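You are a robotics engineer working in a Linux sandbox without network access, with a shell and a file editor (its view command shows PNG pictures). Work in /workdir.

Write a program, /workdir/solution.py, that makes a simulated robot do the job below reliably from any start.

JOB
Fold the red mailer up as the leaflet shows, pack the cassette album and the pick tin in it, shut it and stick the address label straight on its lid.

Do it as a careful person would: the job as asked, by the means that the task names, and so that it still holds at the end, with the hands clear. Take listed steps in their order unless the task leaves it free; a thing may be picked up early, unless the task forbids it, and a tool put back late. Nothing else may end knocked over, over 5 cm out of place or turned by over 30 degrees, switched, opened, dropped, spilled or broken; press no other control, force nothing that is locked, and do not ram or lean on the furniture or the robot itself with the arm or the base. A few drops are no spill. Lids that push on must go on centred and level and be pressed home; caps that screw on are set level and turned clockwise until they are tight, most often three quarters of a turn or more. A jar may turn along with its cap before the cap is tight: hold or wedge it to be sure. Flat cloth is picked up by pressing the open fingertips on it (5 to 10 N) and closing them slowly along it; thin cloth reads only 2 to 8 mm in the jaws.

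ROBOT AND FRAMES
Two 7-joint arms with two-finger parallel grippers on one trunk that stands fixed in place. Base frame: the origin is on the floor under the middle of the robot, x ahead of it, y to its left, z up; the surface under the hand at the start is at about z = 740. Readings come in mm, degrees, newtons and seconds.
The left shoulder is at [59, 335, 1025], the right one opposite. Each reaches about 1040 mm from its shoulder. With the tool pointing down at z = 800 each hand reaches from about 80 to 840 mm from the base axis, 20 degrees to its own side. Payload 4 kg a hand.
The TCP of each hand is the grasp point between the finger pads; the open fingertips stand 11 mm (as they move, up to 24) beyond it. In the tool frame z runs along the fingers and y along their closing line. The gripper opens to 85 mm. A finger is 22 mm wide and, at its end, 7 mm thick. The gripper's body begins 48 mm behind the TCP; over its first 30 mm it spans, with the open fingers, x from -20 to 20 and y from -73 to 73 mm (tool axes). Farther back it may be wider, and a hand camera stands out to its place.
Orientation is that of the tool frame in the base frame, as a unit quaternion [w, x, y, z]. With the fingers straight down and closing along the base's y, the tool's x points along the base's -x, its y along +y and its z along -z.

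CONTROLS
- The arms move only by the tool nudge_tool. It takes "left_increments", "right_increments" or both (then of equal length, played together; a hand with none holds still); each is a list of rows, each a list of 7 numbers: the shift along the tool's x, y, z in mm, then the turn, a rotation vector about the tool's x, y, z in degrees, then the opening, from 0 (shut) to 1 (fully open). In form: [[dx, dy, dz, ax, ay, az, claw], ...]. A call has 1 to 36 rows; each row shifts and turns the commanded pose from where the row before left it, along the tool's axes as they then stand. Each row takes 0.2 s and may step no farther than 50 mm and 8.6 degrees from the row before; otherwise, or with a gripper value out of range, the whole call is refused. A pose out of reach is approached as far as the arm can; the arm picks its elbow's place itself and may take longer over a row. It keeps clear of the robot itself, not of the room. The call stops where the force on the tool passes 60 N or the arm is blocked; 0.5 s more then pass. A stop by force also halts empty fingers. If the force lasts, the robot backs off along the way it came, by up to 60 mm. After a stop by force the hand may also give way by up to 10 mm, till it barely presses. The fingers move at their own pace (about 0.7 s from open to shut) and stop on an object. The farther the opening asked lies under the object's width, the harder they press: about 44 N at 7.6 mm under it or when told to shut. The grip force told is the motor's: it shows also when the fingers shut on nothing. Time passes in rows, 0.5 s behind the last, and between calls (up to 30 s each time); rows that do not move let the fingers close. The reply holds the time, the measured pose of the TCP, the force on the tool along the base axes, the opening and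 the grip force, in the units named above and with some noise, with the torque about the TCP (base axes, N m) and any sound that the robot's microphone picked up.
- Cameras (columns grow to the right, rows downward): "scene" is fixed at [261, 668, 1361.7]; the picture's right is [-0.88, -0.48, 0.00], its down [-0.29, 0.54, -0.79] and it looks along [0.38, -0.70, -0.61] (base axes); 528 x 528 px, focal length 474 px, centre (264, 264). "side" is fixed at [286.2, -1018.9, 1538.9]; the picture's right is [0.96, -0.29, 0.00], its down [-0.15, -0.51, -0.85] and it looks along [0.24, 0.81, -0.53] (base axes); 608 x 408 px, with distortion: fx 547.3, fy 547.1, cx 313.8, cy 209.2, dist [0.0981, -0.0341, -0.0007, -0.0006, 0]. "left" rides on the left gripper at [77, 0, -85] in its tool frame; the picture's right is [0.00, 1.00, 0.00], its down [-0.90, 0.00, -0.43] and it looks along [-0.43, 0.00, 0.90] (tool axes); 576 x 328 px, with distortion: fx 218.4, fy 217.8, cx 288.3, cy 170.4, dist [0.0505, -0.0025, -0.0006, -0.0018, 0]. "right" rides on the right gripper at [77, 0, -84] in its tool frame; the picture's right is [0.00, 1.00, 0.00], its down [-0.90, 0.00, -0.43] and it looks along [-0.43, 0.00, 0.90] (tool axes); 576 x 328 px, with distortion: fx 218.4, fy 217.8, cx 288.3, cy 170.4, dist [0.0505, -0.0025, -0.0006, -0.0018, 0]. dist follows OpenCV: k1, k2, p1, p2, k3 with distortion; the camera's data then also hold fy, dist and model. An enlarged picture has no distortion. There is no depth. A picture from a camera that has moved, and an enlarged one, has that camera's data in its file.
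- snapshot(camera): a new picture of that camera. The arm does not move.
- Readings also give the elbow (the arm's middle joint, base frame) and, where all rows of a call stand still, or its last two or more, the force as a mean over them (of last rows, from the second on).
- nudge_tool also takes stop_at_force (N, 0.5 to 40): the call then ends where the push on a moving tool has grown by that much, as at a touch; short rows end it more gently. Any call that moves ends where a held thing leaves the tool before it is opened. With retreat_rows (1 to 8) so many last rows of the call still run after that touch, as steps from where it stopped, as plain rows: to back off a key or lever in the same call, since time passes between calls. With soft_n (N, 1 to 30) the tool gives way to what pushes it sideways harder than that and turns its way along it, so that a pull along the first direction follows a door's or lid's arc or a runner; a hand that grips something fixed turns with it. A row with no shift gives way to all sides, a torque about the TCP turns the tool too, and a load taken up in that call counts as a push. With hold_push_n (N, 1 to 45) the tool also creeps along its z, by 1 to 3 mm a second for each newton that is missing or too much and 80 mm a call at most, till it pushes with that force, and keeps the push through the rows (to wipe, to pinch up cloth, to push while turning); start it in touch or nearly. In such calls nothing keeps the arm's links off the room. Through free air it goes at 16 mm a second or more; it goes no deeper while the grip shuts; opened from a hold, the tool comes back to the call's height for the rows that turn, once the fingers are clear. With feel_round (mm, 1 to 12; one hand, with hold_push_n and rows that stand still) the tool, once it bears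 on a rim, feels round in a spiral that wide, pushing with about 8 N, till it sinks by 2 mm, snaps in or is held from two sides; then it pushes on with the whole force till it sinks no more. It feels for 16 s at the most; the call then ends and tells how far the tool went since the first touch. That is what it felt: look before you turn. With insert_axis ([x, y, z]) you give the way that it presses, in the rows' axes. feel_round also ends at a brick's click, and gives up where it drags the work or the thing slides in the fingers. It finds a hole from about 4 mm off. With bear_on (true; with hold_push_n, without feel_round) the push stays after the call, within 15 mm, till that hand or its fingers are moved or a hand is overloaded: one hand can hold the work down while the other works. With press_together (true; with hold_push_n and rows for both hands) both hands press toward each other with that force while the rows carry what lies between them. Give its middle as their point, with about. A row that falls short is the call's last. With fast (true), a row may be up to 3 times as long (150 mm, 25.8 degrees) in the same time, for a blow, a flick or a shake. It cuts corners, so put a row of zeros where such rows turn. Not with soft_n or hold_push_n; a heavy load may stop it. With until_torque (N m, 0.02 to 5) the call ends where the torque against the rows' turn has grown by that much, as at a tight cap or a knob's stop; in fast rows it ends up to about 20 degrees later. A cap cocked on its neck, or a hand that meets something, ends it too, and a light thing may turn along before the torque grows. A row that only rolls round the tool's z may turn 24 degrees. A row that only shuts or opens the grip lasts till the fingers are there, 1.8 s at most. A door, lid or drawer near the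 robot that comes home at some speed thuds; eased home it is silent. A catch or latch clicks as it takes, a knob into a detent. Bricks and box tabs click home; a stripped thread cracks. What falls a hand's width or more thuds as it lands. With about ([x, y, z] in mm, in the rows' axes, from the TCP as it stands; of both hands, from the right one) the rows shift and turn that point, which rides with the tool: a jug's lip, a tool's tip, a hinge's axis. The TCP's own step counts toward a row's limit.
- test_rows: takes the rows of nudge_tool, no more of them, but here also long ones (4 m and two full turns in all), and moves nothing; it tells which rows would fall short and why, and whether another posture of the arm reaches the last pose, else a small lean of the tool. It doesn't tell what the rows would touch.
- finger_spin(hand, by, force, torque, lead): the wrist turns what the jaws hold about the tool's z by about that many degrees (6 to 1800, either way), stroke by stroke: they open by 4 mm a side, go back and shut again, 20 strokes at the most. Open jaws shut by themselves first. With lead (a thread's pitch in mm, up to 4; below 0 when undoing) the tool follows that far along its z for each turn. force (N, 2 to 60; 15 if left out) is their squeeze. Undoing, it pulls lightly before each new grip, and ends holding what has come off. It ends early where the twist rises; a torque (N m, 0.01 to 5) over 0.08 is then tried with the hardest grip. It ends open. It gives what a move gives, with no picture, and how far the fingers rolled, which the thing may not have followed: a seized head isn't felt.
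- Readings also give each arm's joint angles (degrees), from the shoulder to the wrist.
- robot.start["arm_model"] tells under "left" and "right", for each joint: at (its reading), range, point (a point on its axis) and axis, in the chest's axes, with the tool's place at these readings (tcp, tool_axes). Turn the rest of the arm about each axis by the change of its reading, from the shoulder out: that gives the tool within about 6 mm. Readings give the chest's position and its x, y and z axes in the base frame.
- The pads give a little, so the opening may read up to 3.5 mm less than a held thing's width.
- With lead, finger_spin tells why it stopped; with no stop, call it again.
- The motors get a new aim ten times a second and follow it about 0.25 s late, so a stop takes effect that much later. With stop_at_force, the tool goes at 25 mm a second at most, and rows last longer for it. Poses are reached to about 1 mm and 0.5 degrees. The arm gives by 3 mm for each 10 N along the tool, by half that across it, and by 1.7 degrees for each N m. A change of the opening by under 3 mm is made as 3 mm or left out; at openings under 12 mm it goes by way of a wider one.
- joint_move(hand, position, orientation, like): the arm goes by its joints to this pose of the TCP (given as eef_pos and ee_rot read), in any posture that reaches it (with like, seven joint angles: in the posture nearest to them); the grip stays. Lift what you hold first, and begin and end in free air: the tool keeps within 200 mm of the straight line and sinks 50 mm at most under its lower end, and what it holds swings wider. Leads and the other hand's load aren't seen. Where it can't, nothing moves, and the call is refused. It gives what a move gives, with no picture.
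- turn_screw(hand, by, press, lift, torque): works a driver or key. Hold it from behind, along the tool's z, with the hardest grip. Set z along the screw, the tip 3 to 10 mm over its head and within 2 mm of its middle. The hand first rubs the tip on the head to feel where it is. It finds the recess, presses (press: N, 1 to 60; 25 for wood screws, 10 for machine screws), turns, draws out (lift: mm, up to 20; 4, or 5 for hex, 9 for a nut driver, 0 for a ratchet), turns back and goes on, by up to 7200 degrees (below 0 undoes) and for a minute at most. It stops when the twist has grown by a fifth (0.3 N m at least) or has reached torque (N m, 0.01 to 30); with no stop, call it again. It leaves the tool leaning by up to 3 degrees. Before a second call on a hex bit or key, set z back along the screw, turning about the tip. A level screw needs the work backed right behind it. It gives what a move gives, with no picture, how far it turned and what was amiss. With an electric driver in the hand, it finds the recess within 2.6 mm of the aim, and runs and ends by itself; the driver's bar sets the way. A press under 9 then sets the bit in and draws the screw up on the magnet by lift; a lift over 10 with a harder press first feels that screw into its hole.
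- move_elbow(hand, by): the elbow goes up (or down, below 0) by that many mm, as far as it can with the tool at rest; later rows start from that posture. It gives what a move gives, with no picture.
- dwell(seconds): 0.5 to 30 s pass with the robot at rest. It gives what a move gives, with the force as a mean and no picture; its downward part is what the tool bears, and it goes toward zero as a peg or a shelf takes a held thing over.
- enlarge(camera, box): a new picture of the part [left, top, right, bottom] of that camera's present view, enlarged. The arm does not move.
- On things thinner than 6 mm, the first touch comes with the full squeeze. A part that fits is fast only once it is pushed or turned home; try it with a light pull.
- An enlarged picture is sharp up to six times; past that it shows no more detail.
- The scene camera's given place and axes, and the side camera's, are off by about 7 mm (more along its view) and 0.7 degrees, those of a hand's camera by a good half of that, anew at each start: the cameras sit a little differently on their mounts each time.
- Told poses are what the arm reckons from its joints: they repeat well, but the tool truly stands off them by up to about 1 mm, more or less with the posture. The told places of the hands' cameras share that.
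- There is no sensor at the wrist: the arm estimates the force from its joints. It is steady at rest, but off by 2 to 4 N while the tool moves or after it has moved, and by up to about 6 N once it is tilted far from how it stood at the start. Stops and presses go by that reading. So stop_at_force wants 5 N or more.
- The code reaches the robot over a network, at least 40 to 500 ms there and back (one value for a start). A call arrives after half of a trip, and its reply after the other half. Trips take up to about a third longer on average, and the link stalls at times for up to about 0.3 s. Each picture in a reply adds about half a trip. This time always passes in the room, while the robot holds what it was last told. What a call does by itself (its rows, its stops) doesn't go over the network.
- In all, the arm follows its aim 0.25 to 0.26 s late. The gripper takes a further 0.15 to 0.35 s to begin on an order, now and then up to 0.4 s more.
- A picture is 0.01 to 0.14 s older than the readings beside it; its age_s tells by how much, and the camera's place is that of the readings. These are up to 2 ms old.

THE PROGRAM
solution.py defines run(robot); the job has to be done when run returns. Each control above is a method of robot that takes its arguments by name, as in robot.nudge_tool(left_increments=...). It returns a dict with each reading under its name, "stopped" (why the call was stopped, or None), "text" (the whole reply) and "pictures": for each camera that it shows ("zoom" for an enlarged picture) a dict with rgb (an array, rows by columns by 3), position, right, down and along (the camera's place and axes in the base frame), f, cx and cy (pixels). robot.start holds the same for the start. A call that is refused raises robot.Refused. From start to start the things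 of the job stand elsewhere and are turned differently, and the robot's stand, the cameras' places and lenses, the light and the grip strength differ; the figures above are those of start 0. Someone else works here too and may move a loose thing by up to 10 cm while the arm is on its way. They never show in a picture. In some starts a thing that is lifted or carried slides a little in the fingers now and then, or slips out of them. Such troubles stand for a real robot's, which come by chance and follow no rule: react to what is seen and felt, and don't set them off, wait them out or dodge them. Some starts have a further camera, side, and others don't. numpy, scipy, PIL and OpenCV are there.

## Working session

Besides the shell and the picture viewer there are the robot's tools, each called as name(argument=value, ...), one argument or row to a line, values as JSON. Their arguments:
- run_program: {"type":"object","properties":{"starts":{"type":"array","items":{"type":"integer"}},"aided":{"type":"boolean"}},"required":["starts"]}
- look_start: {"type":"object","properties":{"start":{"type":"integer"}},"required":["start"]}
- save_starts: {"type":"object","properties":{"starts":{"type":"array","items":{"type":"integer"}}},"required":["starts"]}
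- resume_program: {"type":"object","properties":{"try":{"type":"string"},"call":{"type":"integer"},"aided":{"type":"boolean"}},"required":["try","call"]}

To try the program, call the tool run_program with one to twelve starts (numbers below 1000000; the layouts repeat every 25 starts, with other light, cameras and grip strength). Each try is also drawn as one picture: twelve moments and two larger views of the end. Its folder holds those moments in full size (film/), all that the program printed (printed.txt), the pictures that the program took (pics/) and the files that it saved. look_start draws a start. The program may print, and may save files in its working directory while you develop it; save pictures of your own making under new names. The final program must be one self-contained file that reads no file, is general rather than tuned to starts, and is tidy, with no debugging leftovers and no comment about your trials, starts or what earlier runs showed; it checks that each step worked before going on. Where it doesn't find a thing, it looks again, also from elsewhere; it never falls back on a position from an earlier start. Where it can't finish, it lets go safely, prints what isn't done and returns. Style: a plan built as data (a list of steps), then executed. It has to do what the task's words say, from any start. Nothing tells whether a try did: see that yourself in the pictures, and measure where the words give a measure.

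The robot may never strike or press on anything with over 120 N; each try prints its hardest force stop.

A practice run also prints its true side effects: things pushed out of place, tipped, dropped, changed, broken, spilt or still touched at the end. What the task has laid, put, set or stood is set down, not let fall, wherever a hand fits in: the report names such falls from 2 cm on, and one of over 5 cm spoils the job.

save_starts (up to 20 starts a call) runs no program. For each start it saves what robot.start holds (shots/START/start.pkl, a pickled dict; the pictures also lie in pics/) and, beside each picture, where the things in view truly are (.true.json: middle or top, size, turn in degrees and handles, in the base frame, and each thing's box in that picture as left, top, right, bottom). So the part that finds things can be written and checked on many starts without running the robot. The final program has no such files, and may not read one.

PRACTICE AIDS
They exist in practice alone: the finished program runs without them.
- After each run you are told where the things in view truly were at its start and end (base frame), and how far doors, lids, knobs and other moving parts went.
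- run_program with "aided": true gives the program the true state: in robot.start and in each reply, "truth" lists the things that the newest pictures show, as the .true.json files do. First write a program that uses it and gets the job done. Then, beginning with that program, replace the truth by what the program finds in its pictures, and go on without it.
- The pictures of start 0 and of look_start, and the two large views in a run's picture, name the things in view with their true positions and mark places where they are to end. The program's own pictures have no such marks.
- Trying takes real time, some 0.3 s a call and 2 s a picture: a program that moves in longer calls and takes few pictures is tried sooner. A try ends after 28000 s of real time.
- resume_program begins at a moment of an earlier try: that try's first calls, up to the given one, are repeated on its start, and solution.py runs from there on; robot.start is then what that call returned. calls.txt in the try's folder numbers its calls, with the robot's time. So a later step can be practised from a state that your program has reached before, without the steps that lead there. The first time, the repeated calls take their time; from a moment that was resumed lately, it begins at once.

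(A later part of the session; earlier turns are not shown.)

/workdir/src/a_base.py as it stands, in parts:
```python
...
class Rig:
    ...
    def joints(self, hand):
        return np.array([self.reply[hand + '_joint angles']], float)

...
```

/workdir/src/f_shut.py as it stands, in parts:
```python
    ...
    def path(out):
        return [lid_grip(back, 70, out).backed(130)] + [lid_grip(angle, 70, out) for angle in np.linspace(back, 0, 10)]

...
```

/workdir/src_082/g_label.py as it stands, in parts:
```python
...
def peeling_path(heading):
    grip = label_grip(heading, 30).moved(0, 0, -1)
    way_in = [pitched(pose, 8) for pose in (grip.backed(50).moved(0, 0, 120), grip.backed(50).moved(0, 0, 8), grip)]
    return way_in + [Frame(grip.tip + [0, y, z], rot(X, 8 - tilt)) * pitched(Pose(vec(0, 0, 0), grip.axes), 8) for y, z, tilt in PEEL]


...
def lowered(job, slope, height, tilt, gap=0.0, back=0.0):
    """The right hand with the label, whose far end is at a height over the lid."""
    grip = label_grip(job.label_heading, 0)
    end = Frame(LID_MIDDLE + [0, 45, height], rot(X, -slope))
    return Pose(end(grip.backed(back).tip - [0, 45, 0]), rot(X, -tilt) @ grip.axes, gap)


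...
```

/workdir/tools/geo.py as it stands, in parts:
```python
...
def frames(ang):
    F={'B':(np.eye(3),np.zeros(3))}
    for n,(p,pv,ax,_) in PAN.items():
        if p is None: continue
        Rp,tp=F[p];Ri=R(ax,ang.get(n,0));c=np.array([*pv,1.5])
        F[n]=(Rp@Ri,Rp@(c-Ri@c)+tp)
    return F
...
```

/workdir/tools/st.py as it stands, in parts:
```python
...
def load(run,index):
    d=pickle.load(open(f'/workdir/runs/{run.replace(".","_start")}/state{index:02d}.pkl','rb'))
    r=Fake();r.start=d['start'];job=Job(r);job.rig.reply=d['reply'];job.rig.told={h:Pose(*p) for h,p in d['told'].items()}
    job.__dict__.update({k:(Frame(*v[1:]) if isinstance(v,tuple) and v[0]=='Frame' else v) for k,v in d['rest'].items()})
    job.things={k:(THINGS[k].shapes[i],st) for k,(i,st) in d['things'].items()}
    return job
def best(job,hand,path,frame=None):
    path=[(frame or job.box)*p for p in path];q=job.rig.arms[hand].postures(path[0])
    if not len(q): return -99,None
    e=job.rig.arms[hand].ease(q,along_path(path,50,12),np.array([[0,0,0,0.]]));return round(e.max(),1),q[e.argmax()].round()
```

```bash
cd /workdir; cat src/c_job.py src/z_plan.py
```

```text
from b_see import *


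# ---------------------------------------------------------------------------------------------
# What is known, and how it is kept up to date
# ---------------------------------------------------------------------------------------------

def block(frame, depth, width, height):
    """Points that fill a block standing on a frame."""
    spans = ((-depth / 2, depth / 2), (-width / 2, width / 2), (0, height))
    return frame(np.stack(np.meshgrid(*[np.linspace(a, b, int((b - a) / 9) + 2) for a, b in spans]), -1).reshape(-1, 3))


def mailer_points(state):
    loops = np.split(MAILER.faces(state)[0], MAILER.starts[1:-1])
    return np.vstack([loop.mean(0) + (loop - loop.mean(0)) * k for loop in loops for k in (1, 0.65, 0.3)])


Thing = namedtuple('Thing', 'hand shapes doubts')
THINGS = {
    'cassette': Thing('left', (CASSETTE_STANDING, CASSETTE_LYING), {}),
    'tin': Thing('left', (TIN,), {}),
    'label': Thing('right', (LABEL_ON_FEEDER,), {'z': 3}),
}
BULK = {CASSETTE_STANDING: (0, 17, 109, 69), CASSETTE_LYING: (0, 69, 109, 17), TIN: (0, 53, 83, 20),
        LABEL_ON_FEEDER: (42, 144, 120, 76)}
OVERVIEWS = ((15, 5, 0), (35, 10, 90), (10, 20, -45))
MAILER_VIEWS = ((30, 25, 0), (45, 0, 45), (15, 35, 0), (40, 15, -30))


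class Job:
    """The robot, its cameras and what is known of the things."""

    def __init__(self, robot):
        self.rig = Rig(robot)
        self.cameras = {name: Camera(name in SIDE) for name in robot.start['pictures']}
        self.mailer = {}
        self.things = {}
        self.edge = None
        self.label_heading = None
        self.label_aim = None

    @property
    def box(self):
        return place(self.mailer)

    def edge_at(self, y):
        return float(np.polyval(self.edge, y))

    def edge_u(self, v=0.0):
        """Where the table ends under the mailer."""
        return self.edge_at(self.mailer['y'] + v) - self.mailer['x'] + v * np.radians(self.mailer['yaw'])

    def obstacles(self, but=()):
        return [block(place(state) * Frame(BULK[shape][0] * X), *BULK[shape][1:])
                for name, (shape, state) in self.things.items() if name not in but]

    def room(self, hand, but=()):
        mailer = [mailer_points(self.mailer)] if self.mailer else []
        return Room(self.obstacles(but) + mailer, self.rig.balls(OTHER[hand]))

    # Moving

    def move(self, paths, frame=None, **options):
        """Moves the hands along paths that are given in a frame, the mailer's if none is named."""
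        frame = frame or self.box
        stopped = self.rig.move({hand: [frame * pose for pose in path] for hand, path in paths.items()}, **options)
        if stopped:
            raise Failed(stopped)
        for hand in paths:
            if not self.rig.is_at(hand, self.rig.told[hand], 35, 15) and not self.rig.settle(hand):
                raise Failed(f'the {hand} hand does not follow')

    def go(self, hand, path, frame=None, **options):
        self.move({hand: path}, frame, **options)

    def feel(self, hand, path, **options):
        """Moves along a path, in the base frame, as far as a touch.  Returns whether there was one."""
        return bool(self.rig.move({hand: path}, stop_at_force=9, **options))

    def carry(self, hand, path, **options):
        """Carries a thing along a path in the base frame.  Returns whether it got to the end."""
        return not self.rig.move({hand: path}, carrying=True, **options)

    def grip(self, hand, gap):
        self.go(hand, [self.rig.told[hand].jaws(gap)], Frame())

    def pinch(self, hand, what, thinnest, thickest):
        """Shuts the fingers on card.  They halt at a firm touch, so card that stood askew takes another go."""
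        for _ in range(3):
            self.grip(hand, 0)
            if self.rig.gap(hand) < thickest:
                break
            self.grip(hand, self.rig.gap(hand) + 8)
        if not thinnest < self.rig.gap(hand) < thickest:
            raise Failed(f'the {what} is not in the fingers')

    def reach(self, hand, path, frame=None, exactly=True):
        """Brings a free hand to the start of a path, clear of the things, in a posture that suits the path."""
        rig, room = self.rig, self.room(hand)
        path = [(frame or self.box) * pose for pose in path]
        ease = rig.ease(hand, room.route(rig.told[hand], path[0]) + path)[0]
        if ease < 15:
            home = rig.home(hand, path[0].axes)
            postures = rig.arms[hand].postures(home)
            eases = rig.ease(hand, room.route(home, path[0]) + path, postures) if len(postures) else np.zeros(0)
            order = np.argsort(np.abs(postures - rig.joints(hand)).max(1) / 40 - eases)
            better = postures[order][eases[order] > ease + 3]
            if len(better):
                rig.move({hand: room.route(rig.told[hand], rig.home(hand, rig.told[hand].axes))[1:]})
                rig.swing(hand, home, better[:12:2])
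        for way in (room.route(rig.told[hand], path[0])[1:], []):
            stopped = rig.move({hand: way + path[:1]})
            if stopped:
                raise Failed(stopped)
            if rig.settle(hand):
                break
        if exactly and not rig.is_at(hand, path[0], 6, 4):
            raise Failed(f'a place is out of reach of the {hand} hand')

    def approach(self, paths):
        """Brings hands to the starts of paths at the mailer while it lies loose, and follows it if it is moved."""
        for looks_left in (2, 1, 0):
            for hand, path in paths.items():
                self.reach(hand, path)
            if not looks_left or self.is_still_there(MAILER, self.mailer, [self.see(hand) for hand in paths]):
                return
            self.measure(SIDE)

    def easiest(self, hand, paths):
        """Of some paths in the base frame, the key of the first one that an arm follows with ease."""
        def ease(key):
            postures = self.rig.arms[hand].postures(paths[key][0])
            return min(9, max(self.rig.ease(hand, paths[key], postures))) if len(postures) else -99

        return max(paths, key=ease)

    def park(self, hand):
        self.reach(hand, [self.rig.home(hand, gap=85)], Frame(), exactly=False)

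    # Looking

    def see(self, camera):
        picture = self.rig.robot.snapshot(camera=camera)['pictures'][camera]
        return View(self.cameras[camera], picture, np.vstack([self.rig.balls(hand) for hand in SIDE]))

    def look(self, hand, point, distance, axes):
        """A picture of a point, from as near to that distance as there is room for."""
        room = self.room(hand)
        poses = [watching(point, axes, distance + more) for more in (0, 30, 60, 100)]
        self.reach(hand, [max(poses, key=lambda pose: min(30, room.clearance(hand_balls(pose))))], Frame(), exactly=False)
        return self.see(hand)

    def measure(self, hands, doubts=None, slack=5.0):
        """Finds the mailer anew, and the angles of the creases that are in doubt."""
        doubts = {'x': slack, 'y': slack, 'yaw': slack / 2, **(doubts or {})}
        spots = [(hand, angles) for angles in MAILER_VIEWS for hand in hands]
        for pair in zip(spots[::2], spots[1::2]):
            views = [self.look(hand, self.box((30, 0, 30)), 330, lean(hand, *angles)) for hand, angles in pair]
            fit = track(MAILER, self.mailer, views, doubts)
            if not fit.good:
                rough = search(MAILER, self.mailer, views, range(-60, 61, 15), doubts)
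                fit = max(fit, track(MAILER, rough.state, views, doubts), key=lambda f: f.match)
            if fit.good:
                self.mailer = fit.state
                return fit
        raise Failed('the mailer is not seen as it should be')

    def is_still_there(self, shape, state, views):
        """A last check before a thing is touched."""
        fit = track(shape, state, views, {'x': 2, 'y': 2, 'yaw': 1})
        moved = [abs(fit.state[key] - state[key]) for key in PLACE]
        return fit.match > 0.5 and fit.count > 20 and np.all(np.less(moved, (6, 6, 3)))

    def find(self, name, views=()):
        """Looks closely at a thing; where it is not, searches the table for it."""
        hand, shapes, doubts = THINGS[name]
        for spot in ((700, 280), (620, 100), (780, 350), (600, 420), None):
            if views:
                fits = {shape: search(shape, dict.fromkeys(doubts, 0), views, range(-75, 90, 30), doubts) for shape in shapes}
                shape = max(fits, key=lambda shape: fits[shape].merit)
                self.things[name] = shape, fits[shape].state
            shape, state = self.things[name]
            state = {**state, 'yaw': wrap(state['yaw'], 180)}
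            middle = shape.faces(state)[0].mean(0)
            facing = rot(Z, np.clip(state['yaw'], -30, 30))
            views = [self.look(hand, middle, 260, facing @ lean(hand, *angles)) for angles in ((-5, 25, 0), (25, 20, 0))]
            fit = track(shape, state, views, {'x': 10, 'y': 10, 'yaw': 8, **doubts})
            if fit.good:
                self.things[name] = shape, {**fit.state, 'yaw': wrap(fit.state['yaw'], 180)}
                return self.things[name]
            if spot:
                views.append(self.look(hand, vec(spot[0], SIDE[hand] * spot[1], TABLE), 420, lean(hand, 10, 15)))
        del self.things[name]
        raise Failed(f'the {name} is not to be found')


def set_down(job, hand):
    """If a hand still carries something thick, lowers it till it touches."""
    pose = job.rig.told[hand]
    if job.rig.gap(hand) > max(14, pose.gap + 4):
        job.feel(hand, [pose.moved(0, 0, TABLE - pose.tip[2])], mm=5)


def let_go(job):
    """Opens both hands and draws them back."""
    rig = job.rig
    for hand in SIDE:
        set_down(job, hand)
        pose = rig.told[hand].jaws(min(85, rig.gap(hand) + 12))
        rig.move({hand: [pose] * 3})
        job.feel(hand, [pose.backed(90), pose.backed(90).moved(0, 0, 60)], mm=10)


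def survey(job):
    """Finds the blank and, by its known outline, how the cameras really sit; then the other things."""
    job.mailer, job.things = {}, {}
    job.rig.move({hand: [job.rig.home(hand, gap=85)] for hand in SIDE})
    for camera in job.cameras.values():
        camera.fix = np.zeros(6)
    views = [job.see(name) for name in job.cameras]
    state = search(MAILER, dict.fromkeys(PANELS, 0.0), views, range(-60, 61, 15), {}).state
    for hand in SIDE:
        views += [job.look(hand, place(state)((60, 0, 0)), 410, lean(hand, *angles)) for angles in OVERVIEWS]
        job.park(hand)
    doubts = {'x': 20, 'y': 20, 'yaw': 5}
    job.mailer = refine(MAILER, state, views, doubts, calibrate=True, reaches=(12, 8, 6, 4, 3, 3, 2, 2)).state
    near = [view for view in views if view.camera in (job.cameras['left'], job.cameras['right'])]
    if not all(refine(MAILER, job.mailer, [view], {'x': 0.1}, reaches=(3,)).good for view in near[2:]):
        raise Failed('the blank is not seen alike in all pictures')
    job.edge = table_edge(near)
    for name in THINGS:
        job.find(name, views)
from g_label import *


# ---------------------------------------------------------------------------------------------
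# The plan
# ---------------------------------------------------------------------------------------------

# A step that fails is tried again, after its remedy if it has one.
Step = namedtuple('Step', 'name action arguments tries remedy', defaults=[(), 1, None])

PLAN = [
    Step('find the things', survey, tries=3),
    Step("bring the blank to the table's edge", drag_blank, tries=2, remedy=let_go),
    Step('raise the front wall', raise_front_wall, tries=3, remedy=start_over),
    Step('lift the lid off the table', lift_lid, tries=3, remedy=start_over),
    Step('raise the back wall', raise_back_wall, tries=3),
    Step('hold the back wall', clamp_back_wall),
    Step('fold the right ears in', fold_ears, ('right',)),
    Step('square the front wall', square_front_wall),
    Step('fold and lock the right wall', fold_side, ('right',), tries=2),
    Step('hold the right wall', change_hands),
    Step('lean the lid back', lean_lid_back, tries=2),
    Step('fold the left ears in', fold_ears, ('left',)),
    Step('fold and lock the left wall', fold_side, ('left',), tries=2),
    Step('move the box in from the edge', move_inward),
    Step('lay the cassette flat', lay_cassette),
    Step('pack the cassette', pack, ('cassette',)),
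    Step('pack the tin', pack, ('tin',)),
    Step('hold the lid upright', hold_lid, tries=3, remedy=let_go),
    Step("fold the lid's right wing in", fold_right_wing, tries=2),
    Step("fold the lid's left wing in", fold_left_wing, tries=2),
    Step('let go of the right wing', release_right_wing, tries=3, remedy=pinch_right_wing_again),
    Step('tuck the flap in', tuck_flap, tries=3, remedy=refold_right_wing),
    Step('press the lid shut', press_lid, tries=2, remedy=return_to_lid),
    Step('peel the label off', peel_label, tries=4),
    Step('line the label up over the lid', aim_label, tries=2),
    Step('stick the label on the lid', stick_label),
    Step('smooth the label down', smooth_label),
    Step('take the hands away', withdraw),
]


def carry_out(job, step):
    for tries_left in reversed(range(step.tries)):
        try:
            return step.action(job, *step.arguments)
        except Failed:
            if not tries_left:
                raise
        if step.remedy:
            step.remedy(job)


def run(robot):
    job = Job(robot)
    for index, step in enumerate(PLAN):
        try:
            carry_out(job, step)
        except (Failed, robot.Refused) as reason:
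            let_go(job)
            print(f'Stopped: {reason}.  Not done:', '; '.join(step.name for step in PLAN[index:]))
            return
```

```bash
cd /workdir; sed -n 225,250p runs/084_start42/log.txt | cut -c1-260; echo; sed -n 205,235p runs/084_start44/log.txt | cut -c1-260; cat tools/st.py
```

```text
398 1000s press_lid:1691 r[1,-100,150] F[1,2,0] e1 g0.0 T(555,-13,1) L=95 TF=83 LFE=89 LO=89 LR=89 RFE=89 RBE=89 RW=103 RO=89 RR=88 RI=91  
402 1005s   FIT39 press_lid:1693 MAILER x=555.3(+0.3) y=-12.6(+0.4) yaw=0.6(-0.4) BW=85.0(+0.8) L=111.8(+16.8) m=0.98 n=409 0.1s
403 1006s == 23 peel the label off
405 1018s swing right [71, 16, 94, 108, 142, -58, 66] 
409 1024s   FIT40 peel_label:1728 LABEL_ON_FEEDER x=738.1 y=-319.8 yaw=36.0 z=1.3 m=1.00 n=148 label[739, -320, 816] y36 t0 0.0s
411 1042s swing right [-71, 54, -64, 119, -58, 43, 47] 
413 1045s   FIT41 peel_label:1734 LABEL_ON_FEEDER x=738.2 y=-319.9 yaw=36.4 m=0.99 n=74 label[739, -320, 816] y36 t0 0.0s
414 1052s peel_label:1736/feel:849 r[185,-344,75] F[2,-1,0] e0 g29.5 T(555,-13,1) FW=87 BW=84 L=95 TF=83 LFE=89 LBE=89 LW=103 LO=89 LR=89 LI=90 RR=88 label[739, -320, 816] y36 t0  
415 1055s peel_label:1737 r[185,-345,77] F[-1,-2,0] e1 g0.4 T(555,-13,1) FW=87 BW=84 L=95 TF=83 LFE=89 LBE=89 LW=103 LO=89 LR=89 LI=90 RR=88 label[739, -320, 818] y36 t0  
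417 1063s peel_label:1741 r[160,-308,191] F[0,-2,-1] e1 g0.4 T(555,-13,1) FW=87 BW=84 L=95 TF=83 LFE=89 LBE=89 LW=103 LO=89 LR=89 LI=90 RR=88 label[716, -290, 911] y38 t35  
418 1064s == 24 line the label up over the lid
422 1068s   FIT42 aim_label:1775 MAILER x=555.6(+0.6) y=-14.6(-1.6) yaw=0.8(-0.2) BW=84.0(-0.2) L=112.6(+17.6) m=0.91 n=435 0.1s
424 1075s swing right [-72, 82, -98, 138, -23, -37, 22] 
426 1078s UNSETTLED right aim_label:1776/<lambda>:1951
428 1080s UNSETTLED right aim_label:1776/<lambda>:1951
428 1080s FAILED a place is out of reach of the right hand ['aim_label:1776', 'reach:889']
432 1086s   FIT43 aim_label:1775 MAILER x=555.3(+0.3) y=-14.9(-1.9) yaw=0.9(-0.1) BW=83.6(-0.6) L=113.4(+18.4) m=0.93 n=436 0.1s
434 1088s UNSETTLED right aim_label:1776/<lambda>:1951
436 1090s UNSETTLED right aim_label:1776/<lambda>:1951
436 1090s FAILED a place is out of reach of the right hand ['aim_label:1776', 'reach:889']
437 1091s let_go:981 l[39,164,186] F[3,1,0] e1 g85.3 T(555,-13,1) BW=84 L=95 LFE=89 LBE=89 LW=103 LO=89 LR=89 LI=90 RW=103 RO=89 RR=88 RI=91 label[593, -160, 973] y3 t24  
438 1098s let_go:982/feel:849 l[40,229,309] F[1,0,-3] e1 g85.3 T(555,-13,1) FW=87 BW=84 L=95 TF=83 LR=89 RFE=89 RBE=89 RW=103 RO=89 RR=88 RI=91 label[593, -160, 973] y3 t24  
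439 1099s let_go:981 r[20,-174,247] F[2,-2,-2] e0 g12.0 T(555,-13,1) FW=87 BW=84 L=95 TF=83 LR=89 RFE=89 RBE=89 RW=103 RO=89 RR=88 RI=91 label[588, -174, 952] y8 t56  
440 1100s let_go:982/feel:849 r[19,-175,248] F[0,-2,-1] e113 g12.0 T(555,-13,1) FW=87 BW=84 L=95 TF=83 LR=89 RFE=89 RBE=89 RW=103 RO=89 RR=88 RI=91 label[587, -175, 953] y8 t57  
440 1100s END failed at 24 line the label up over the lid: a place is out of reach of the right hand T(555,-13,1) FW=87 BW=84 L=95 TF=83 LR=89 RFE=89 RBE=89 RW=103 RO=89 RR=88 RI=91 cassette[542, -17, 751] y1 t90 tin[548, -25, 770] y1 t0 label[587, -175, 953] 

363 860s tuck_flap:1678 l[-44,220,109] F[2,0,0] e1 g11.8 T(555,-9,2) FW=87 BW=84 L=77 TF=91 LW=103 LR=89 LI=90 RFE=89 RW=103 RR=90 RI=90  
364 862s tuck_flap:1679 r[-26,5,60] F[-1,0,2] e1 g0.0 T(555,-9,2) FW=87 BW=84 L=92 TF=85 LW=103 LR=89 LI=90 RFE=89 RW=103 RR=90 RI=90  
365 863s == 22 press the lid shut
366 864s press_lid:1688 r[-27,5,55] F[-1,0,2] e0 g0.0 T(555,-9,2) FW=87 BW=84 L=95 TF=83 LFE=89 LW=103 LR=89 RFE=89 RW=103 RR=90 RI=90  
368 892s press_lid:1690 r[-24,5,74] F[-1,0,1] e1 g0.0 T(555,-9,2) FW=87 BW=84 L=95 TF=83 LW=103 LR=89 LI=90 RFE=89 RW=103 RR=90 RI=90  
369 894s press_lid:1691 r[0,-100,150] F[-2,1,2] e0 g0.0 T(555,-9,2) L=95 TF=83 LFE=89 LO=89 LR=89 RFE=89 RBE=89 RW=103 RO=89 RR=90 RI=90  
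373 899s   FIT39 press_lid:1693 MAILER x=556.8(+1.8) y=-9.7(-0.7) yaw=2.0(+0.0) BW=85.3(+1.1) L=97.1(+1.9) m=0.85 n=392 0.1s
374 900s == 23 peel the label off
378 904s   FIT40 peel_label:1728 LABEL_ON_FEEDER x=787.1 y=-234.4 yaw=-31.9 z=1.0 m=0.99 n=148 label[789, -235, 816] y-32 t0 0.0s
380 916s swing right [-58, 37, -41, 131, -106, 54, 79] 
382 918s   FIT41 peel_label:1734 LABEL_ON_FEEDER x=788.6 y=-235.0 yaw=-31.7 m=0.27 n=74 label[789, -235, 816] y-32 t0 0.0s
382 918s FAILED the label has been moved ['peel_label:1735']
384 926s swing right [28, 4, 18, 103, 22, 58, 130] 
388 937s swing right [-75, 19, -84, 108, 13, 40, 144] 
390 939s   FIT42 peel_label:1728 LABEL_ON_FEEDER x=787.2 y=-234.5 yaw=-32.0 z=1.2 m=0.99 n=148 label[789, -235, 816] y-32 t0 0.0s
392 949s swing right [-58, 37, -42, 131, -106, 53, 80] 
394 950s   FIT43 peel_label:1734 LABEL_ON_FEEDER x=788.9 y=-234.9 yaw=-31.7 m=0.26 n=74 label[789, -235, 816] y-32 t0 0.0s
394 950s FAILED the label has been moved ['peel_label:1735']
396 960s swing right [29, 4, 20, 103, 21, 58, 130] 
400 970s swing right [-75, 18, -83, 109, 12, 39, 145] 
402 972s   FIT44 peel_label:1728 LABEL_ON_FEEDER x=787.2 y=-234.5 yaw=-32.0 z=1.0 m=0.99 n=148 label[789, -235, 816] y-32 t0 0.0s
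404 982s swing right [-58, 36, -42, 131, -106, 53, 79] 
406 984s   FIT45 peel_label:1734 LABEL_ON_FEEDER x=789.3 y=-235.0 yaw=-31.7 m=1.00 n=74 label[789, -235, 816] y-32 t0 0.0s
407 991s peel_label:1736/feel:849 r[187,-247,75] F[-2,0,-4] e1 g30.0 T(555,-9,2) FW=87 L=95 TF=83 LFE=89 LBE=89 LW=103 LO=89 LR=89 LI=90 RBE=89 label[789, -235, 816] y-32 t0  
408 994s peel_label:1737 r[188,-248,77] F[-2,-2,-1] e2 g0.4 T(555,-9,2) FW=87 L=95 TF=83 LFE=89 LBE=89 LW=103 LO=89 LR=89 LI=90 RBE=89 label[789, -235, 817] y-32 t0  
410 1002s peel_label:1741 r[213,-210,191] F[-2,-1,-3] e0 g0.4 T(555,-9,2) FW=87 BW=84 L=95 TF=83 LFE=89 LBE=89 LW=103 LO=89 LR=89 LI=90 label[808, -202, 909] y-31 t37  
411 1004s == 24 line the label up over the lid
415 1007s   FIT46 aim_label:1775 MAILER x=558.5(+3.5) y=-12.0(-3.0) yaw=2.1(+0.1) BW=85.6(+1.4) L=97.6(+2.4) m=0.93 n=412 0.1s
417 1012s aim_label:1777 r[-17,-29,99] F[-4,-1,-2] e1 g0.4 T(555,-9,2) FW=87 BW=84 L=95 TF=83 LW=103 RFE=89 RBE=89 RW=103 RO=89 RR=90 RI=90 label[562, -11, 823] y3 t25  
421 1016s   FIT47 aim_label:1779 MAILER x=558.2(+3.2) y=-11.9(-2.9) yaw=1.9(-0.1) m=0.81 n=350 0.1s
421 1016s   FIT48 aim_label:1781 LABEL x=563.5 y=-12.6 yaw=2.7 z=85.0 slope=20.7 m=0.83 n=126 label[562, -11, 824] y3 t24 0.0s
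import sys,glob,pickle;sys.path[:0]=['/workdir/src','/workdir/tools']
from z_plan import *
np.set_printoptions(precision=1,suppress=True,linewidth=200)
class Fake:
    class Refused(Exception): pass
def load(run,index):
    d=pickle.load(open(f'/workdir/runs/{run.replace(".","_start")}/state{index:02d}.pkl','rb'))
    r=Fake();r.start=d['start'];job=Job(r);job.rig.reply=d['reply'];job.rig.told={h:Pose(*p) for h,p in d['told'].items()}
    job.__dict__.update({k:(Frame(*v[1:]) if isinstance(v,tuple) and v[0]=='Frame' else v) for k,v in d['rest'].items()})
    job.things={k:(THINGS[k].shapes[i],st) for k,(i,st) in d['things'].items()}
    return job
def best(job,hand,path,frame=None):
    path=[(frame or job.box)*p for p in path];q=job.rig.arms[hand].postures(path[0])
    if not len(q): return -99,None
    e=job.rig.arms[hand].ease(q,along_path(path,50,12),np.array([[0,0,0,0.]]));return round(e.max(),1),q[e.argmax()].round()
```

```bash
cd /workdir; cat src/f_shut.py; cat > /tmp/t1.py <<'E'
import sys;sys.path.insert(0,'/workdir/tools')
from st import *
job=load('084.42',24)
print(job.label_heading, job.rig.joints('right'), job.rig.arms['right'].low, job.rig.arms['right'].high)
shape,state=job.things['label'];frame=shape.frames(state)[0]
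for h in (75,60,45,30,15):
    job.label_heading=h
    print(h,'peel',best(job,'right',peeling_path(h),frame),'lid',best(job,'right',[lowered(job,15,70,15),lowered(job,8.5,0,24),lowered(job,10.5,40,24,12,110)]))
E
python3 /tmp/t1.py; grep -n "swing right" runs/08[24]_start*/log.txt | awk -F: '{f[$1]=$3} END{for(k in f) print k, f[k]}' | sort
```

```text
from e_pack import *


# ---------------------------------------------------------------------------------------------
# Shutting.  The lid's angle is 0 when it stands upright and 90 when it is shut.
# ---------------------------------------------------------------------------------------------

def lid_frame(angle):
    """Origin on the lid's crease, z along the lid, x out of its top."""
    return Frame((58.5, 0, 52.5), rot(Y, -angle))


def lid_angle(job):
    return job.mailer['back'] + job.mailer['lid'] - 90


def lid_grip(angle, gap, out):
    """The left hand's fingers either side of the lid, near its upper corner."""
    return lid_frame(angle) * Pose(vec(0, 32, 113 - out / 4), lean('left', out, 0, 90), gap)


def wing_push(hand, angle):
    axes = rot(Z, SIDE[hand] * 20) @ lean(hand, 68, 0, 90)
    return pushing(axes, f'{hand} wing', 158, SIDE[hand] * 107, {'back': 90, f'{hand} wing': angle}).moved(4.5, 0, 0)


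def wing_pinch(hand, v, gap, off=-1.5):
    """Fingers either side of the upright lid and a wing that is folded flat on it."""
    return lid_frame(0) * Pose(vec(off, SIDE[hand] * v, 71 + (v - 52) * 0.27), lean(hand, 75, 0, 90), gap)


def swung(pose, angle):
    """A pose that goes along with the lid."""
    return hinge(lid_frame(0).origin, -Y, angle) * pose


def flap_guide(angle, bend):
    """The right hand's fingers on the outside of the tuck flap."""
    axes = lean('right', 20, np.interp(angle, [0, 65], [0, 28]))
    flap = lid_frame(angle) * Frame(104 * Z, rot(Y, -bend))
    push = -flap.axes[:, 0]
    corner = -11 * axes[:, 0] * np.interp(angle + bend, [60, 100], [-1, 1])
    return touching(axes, flap((1.5, 0, 28)) - corner + push * (corner @ push), push)


def lid_press(angle):
    frame = lid_frame(angle)
    return touching(lean('right', 20), frame((1.5, 5, 85)), -frame.axes[:, 0])


def hold_lid(job):
    """The left hand takes the lid and stands it upright."""
    job.measure(SIDE, {'back': 3, 'lid': 6})
    back = lid_angle(job)

    def path(out):
        return [lid_grip(back, 70, out).backed(130)] + [lid_grip(angle, 70, out) for angle in np.linspace(back, 0, 10)]

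    out = job.easiest('left', {out: [job.box * pose for pose in path(out)] for out in (80, 86, 92)})
    job.approach({'left': path(out)})
    job.go('left', [lid_grip(back, 70, out)], mm=15)
    job.go('left', [lid_grip(back, gap, out) for gap in (50, 35, 22, 14)])
    job.pinch('left', 'lid', 1.5, 4.5)
    job.go('left', [pose.opened(0) for pose in path(out)[1:]], mm=6, deg=4)
    job.mailer['lid'] = 90 - job.mailer['back']
    job.measure(['right'], {'back': 3, 'lid': 4})


def pinch_wing(job, hand, then=()):
    """Bends a wing in, comes astride it and the lid, and pinches it flat."""
    bend = [wing_push(hand, -30).moved(0, SIDE[hand] * 90, 70)] + [wing_push(hand, a) for a in np.linspace(-30, 130, 16)]
    astride = [wing_pinch(hand, v, 34, -12) for v in (110, 110, 110, 80, 54)]
    job.reach(hand, bend + astride + list(then))
    job.go(hand, bend[1:], mm=10)
    job.rig.wait(0.5)
    job.go(hand, [wing_push(hand, angle) for angle in range(130, 49, -20)] + [Pose(vec(25, SIDE[hand] * 125, 115), bend[0].axes)])
    job.go(hand, astride, mm=8)
    job.go(hand, [wing_pinch(hand, 52, gap, 5 - gap / 2) for gap in (28, 22, 16, 8)] + [wing_pinch(hand, 52, 0)] * 3, mm=5)
    job.mailer[f'{hand} wing'] = 170
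    if not 4.5 < job.rig.gap(hand) < 14:
        job.go(hand, [wing_pinch(hand, v, 34, -12) for v in (54, 54, 54, 130)], mm=8)
        job.mailer[f'{hand} wing'] = 75
        raise Failed(f'the {hand} wing is not in the fingers')


def fold_right_wing(job):
    """The right hand takes the lid over with the wing."""
    pinch_wing(job, 'right')
    grip = job.rig.told['left']
    job.go('left', [grip.opened(gap) for gap in (10, 20, 30)] + [grip.opened(30).backed(130)], Frame(), mm=15)


def fold_left_wing(job):
    """From here on the left hand has the lid."""
    pinch_wing(job, 'left', [swung(wing_pinch('left', v, 0), 72) for v in (52, 100)])


def pinch_right_wing_again(job):
    pinch_wing(job, 'right')
    job.rig.wait(10)


def release_right_wing(job):
    job.go('right', [wing_pinch('right', 52, 14, -4)] * 3)
    job.go('right', [wing_pinch('right', v, 14, -4) for v in (66, 80, 100)], mm=5)
    job.go('right', [wing_pinch('right', 170, 14, -4)])
    job.mailer['right wing'] = 100
    job.measure(['right'], {'back': 3, 'lid': 4, 'right wing': 8})
    if job.mailer['right wing'] < 87:
        raise Failed('the right wing does not stay in')


def refold_right_wing(job):
    pinch_right_wing_again(job)
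    release_right_wing(job)


def tuck_flap(job):
    """Both hands swing the lid down, the right one keeping the flap bent in till it is behind the front wall."""
    told = job.rig.told['left']
    hold = Pose(job.box.local(told.tip), job.box.axes.T @ told.axes)
    bend = [flap_guide(0, angle) for angle in np.linspace(-30, 118, 16)]
    way_in = [Pose(vec(*tip), lean('right', 20)) for tip in ((20, -170, 190), (110, -120, 220))]

    def swing(angles, mm):
        job.move({'left': [swung(hold, a) for a in angles], 'right': [flap_guide(a, 118) for a in angles]}, mm=mm)

    job.reach('right', way_in + bend + [flap_guide(72, 118)])
    job.go('right', way_in[1:] + bend[:1])
    job.go('right', bend[1:], mm=8)
    free = job.rig.force('left')
    for start, end, mm in ((0, 28, 8), (28, 44, 8), (44, 60, 8), (60, 72, 4)):
        swing(range(start + 4, end + 1, 4), mm)
        if np.linalg.norm(job.rig.force('left') - free) > 16:
            swing(range(end, -1, -4), 8)
            job.go('right', bend[::-2] + way_in[::-1])
            job.mailer['flap'] = 60
            raise Failed('the lid meets a wall')
    last = flap_guide(72, 118)
    job.go('right', [last.moved(-10, 0, 4), last.moved(-22, 0, 10), Pose(vec(-80, -30, 110), last.axes)], mm=4)
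    job.go('right', [Pose(vec(-40, 0, 125), lean('right', 20)), lid_press(60)])
    job.go('right', [lid_press(73)], mm=4)
    way_out = [swung(hold.opened(12).moved(-1.5, more, 0.27 * more), 72) for more in (0, 0, 0, 50, 100)]
    job.go('left', way_out, mm=5)
    job.go('left', [swung(wing_pinch('left', 220, 12), 60)])
    job.go('right', [lid_press(angle) for angle in (80, 88)], mm=3)


def return_to_lid(job):
    job.approach({'right': [lid_press(30), lid_press(91)]})


def press_lid(job):
    """The right hand, which is over the lid, presses it home till the creases have set."""
    job.go('right', [lid_press(88), lid_press(91)], mm=3)
    job.rig.wait(25)
    job.go('right', [lid_press(80)], mm=3)
    job.go('right', [lid_press(60), Pose(vec(0, -100, 150), lean('right', 20))], mm=15)
    job.mailer.update({'back': 86, 'lid': 94, 'flap': 85, 'left wing': 95, 'right wing': 95})
    fit = job.measure(SIDE, {'back': 3, 'lid': 16})
    if lid_angle(job) < 86 or fit.match < 0.75:
        raise Failed('the lid does not stay shut')
30 [[-50.9  67.  -48.   77.6 -38.3  50.5  45.7]] [-175. -126. -175.    2. -175. -117. -175.] [175. 126. 175. 145. 175. 117. 175.]
75 peel (-99, None) lid (np.float64(27.5), array([-34.,  67., -46., 115.,  96., -34., -96.]))
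60 peel (-99, None) lid (np.float64(7.3), array([-46., 103., -83., 129., -20., -28.,  40.]))
45 peel (-99, None) lid (np.float64(-168.0), array([  32.,   62.,   25.,  141., -152.,  108.,   91.]))
30 peel (np.float64(30.0), array([-47.,  74., -32.,  56., -50.,  79.,  31.])) lid (np.float64(-195.7), array([ -14.,   99.,  -64.,  142.,   17., -100.,    3.]))
15 peel (np.float64(30.0), array([ -52.,   65.,  -29.,   83.,  111.,  -62., -131.])) lid (np.float64(-6.7), array([ 53.,  66.,   3., 137., 143., 103.,  88.]))
runs/082_start0/log.txt 440 1100s swing right [-59, 45, -100, 92, -147, -85, -40] 
runs/082_start1/log.txt 441 1120s swing right [-64, 62, -108, 94, 28, 79, 143] 
runs/082_start11/log.txt 439 1078s swing right [-65, 59, -104, 95, 24, 77, 147] 
runs/082_start12/log.txt 450 1141s swing right [-58, 45, -100, 92, -146, -86, -40] 
runs/082_start13/log.txt 475 1253s swing right [-59, 45, -100, 92, -147, -85, -40] 
runs/082_start14/log.txt 451 1104s swing right [-59, 45, -99, 92, -147, -86, -39] 
runs/082_start16/log.txt 477 1234s swing right [-59, 45, -99, 92, -147, -86, -39] 
runs/082_start20/log.txt 440 1119s swing right [-58, 45, -99, 92, -147, -86, -39] 
runs/082_start23/log.txt 447 1113s swing right [-59, 42, -96, 92, 30, 84, 143] 
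runs/082_start3/log.txt 390 984s swing right [-49, 33, -24, 112, -61, 78, 54] 
runs/082_start5/log.txt 471 1301s swing right [-58, 46, -100, 92, -146, -86, -41] 
runs/082_start6/log.txt 457 1010s swing right [-59, 46, -100, 92, -147, -86, -40] 
runs/084_start27/log.txt 445 1119s swing right [-59, 45, -99, 92, -147, -85, -40] 
runs/084_start29/log.txt 470 1098s swing right [-59, 45, -99, 92, -147, -85, -40] 
runs/084_start32/log.txt 453 1093s swing right [-58, 46, -100, 92, -147, -86, -40] 
runs/084_start33/log.txt 449 1018s swing right [-58, 46, -100, 92, -146, -86, -40] 
runs/084_start34/log.txt 466 1119s swing right [-59, 45, -99, 92, -147, -86, -40] 
runs/084_start35/log.txt 458 1140s swing right [-59, 42, -96, 92, 30, 84, 144] 
runs/084_start40/log.txt 459 1154s swing right [-59, 42, -96, 92, 30, 84, 144] 
runs/084_start42/log.txt 424 1075s swing right [-72, 82, -98, 138, -23, -37, 22] 
runs/084_start43/log.txt 458 1168s swing right [-58, 45, -100, 92, -147, -86, -40] 
runs/084_start44/log.txt 467 1115s swing right [-59, 45, -100, 92, -147, -86, -40] 
runs/084_start46/log.txt 419 1100s swing right [-64, 62, -108, 95, 28, 78, 142] 
runs/084_start47/log.txt 476 1066s swing right [-59, 45, -100, 92, -147, -86, -40] 
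```

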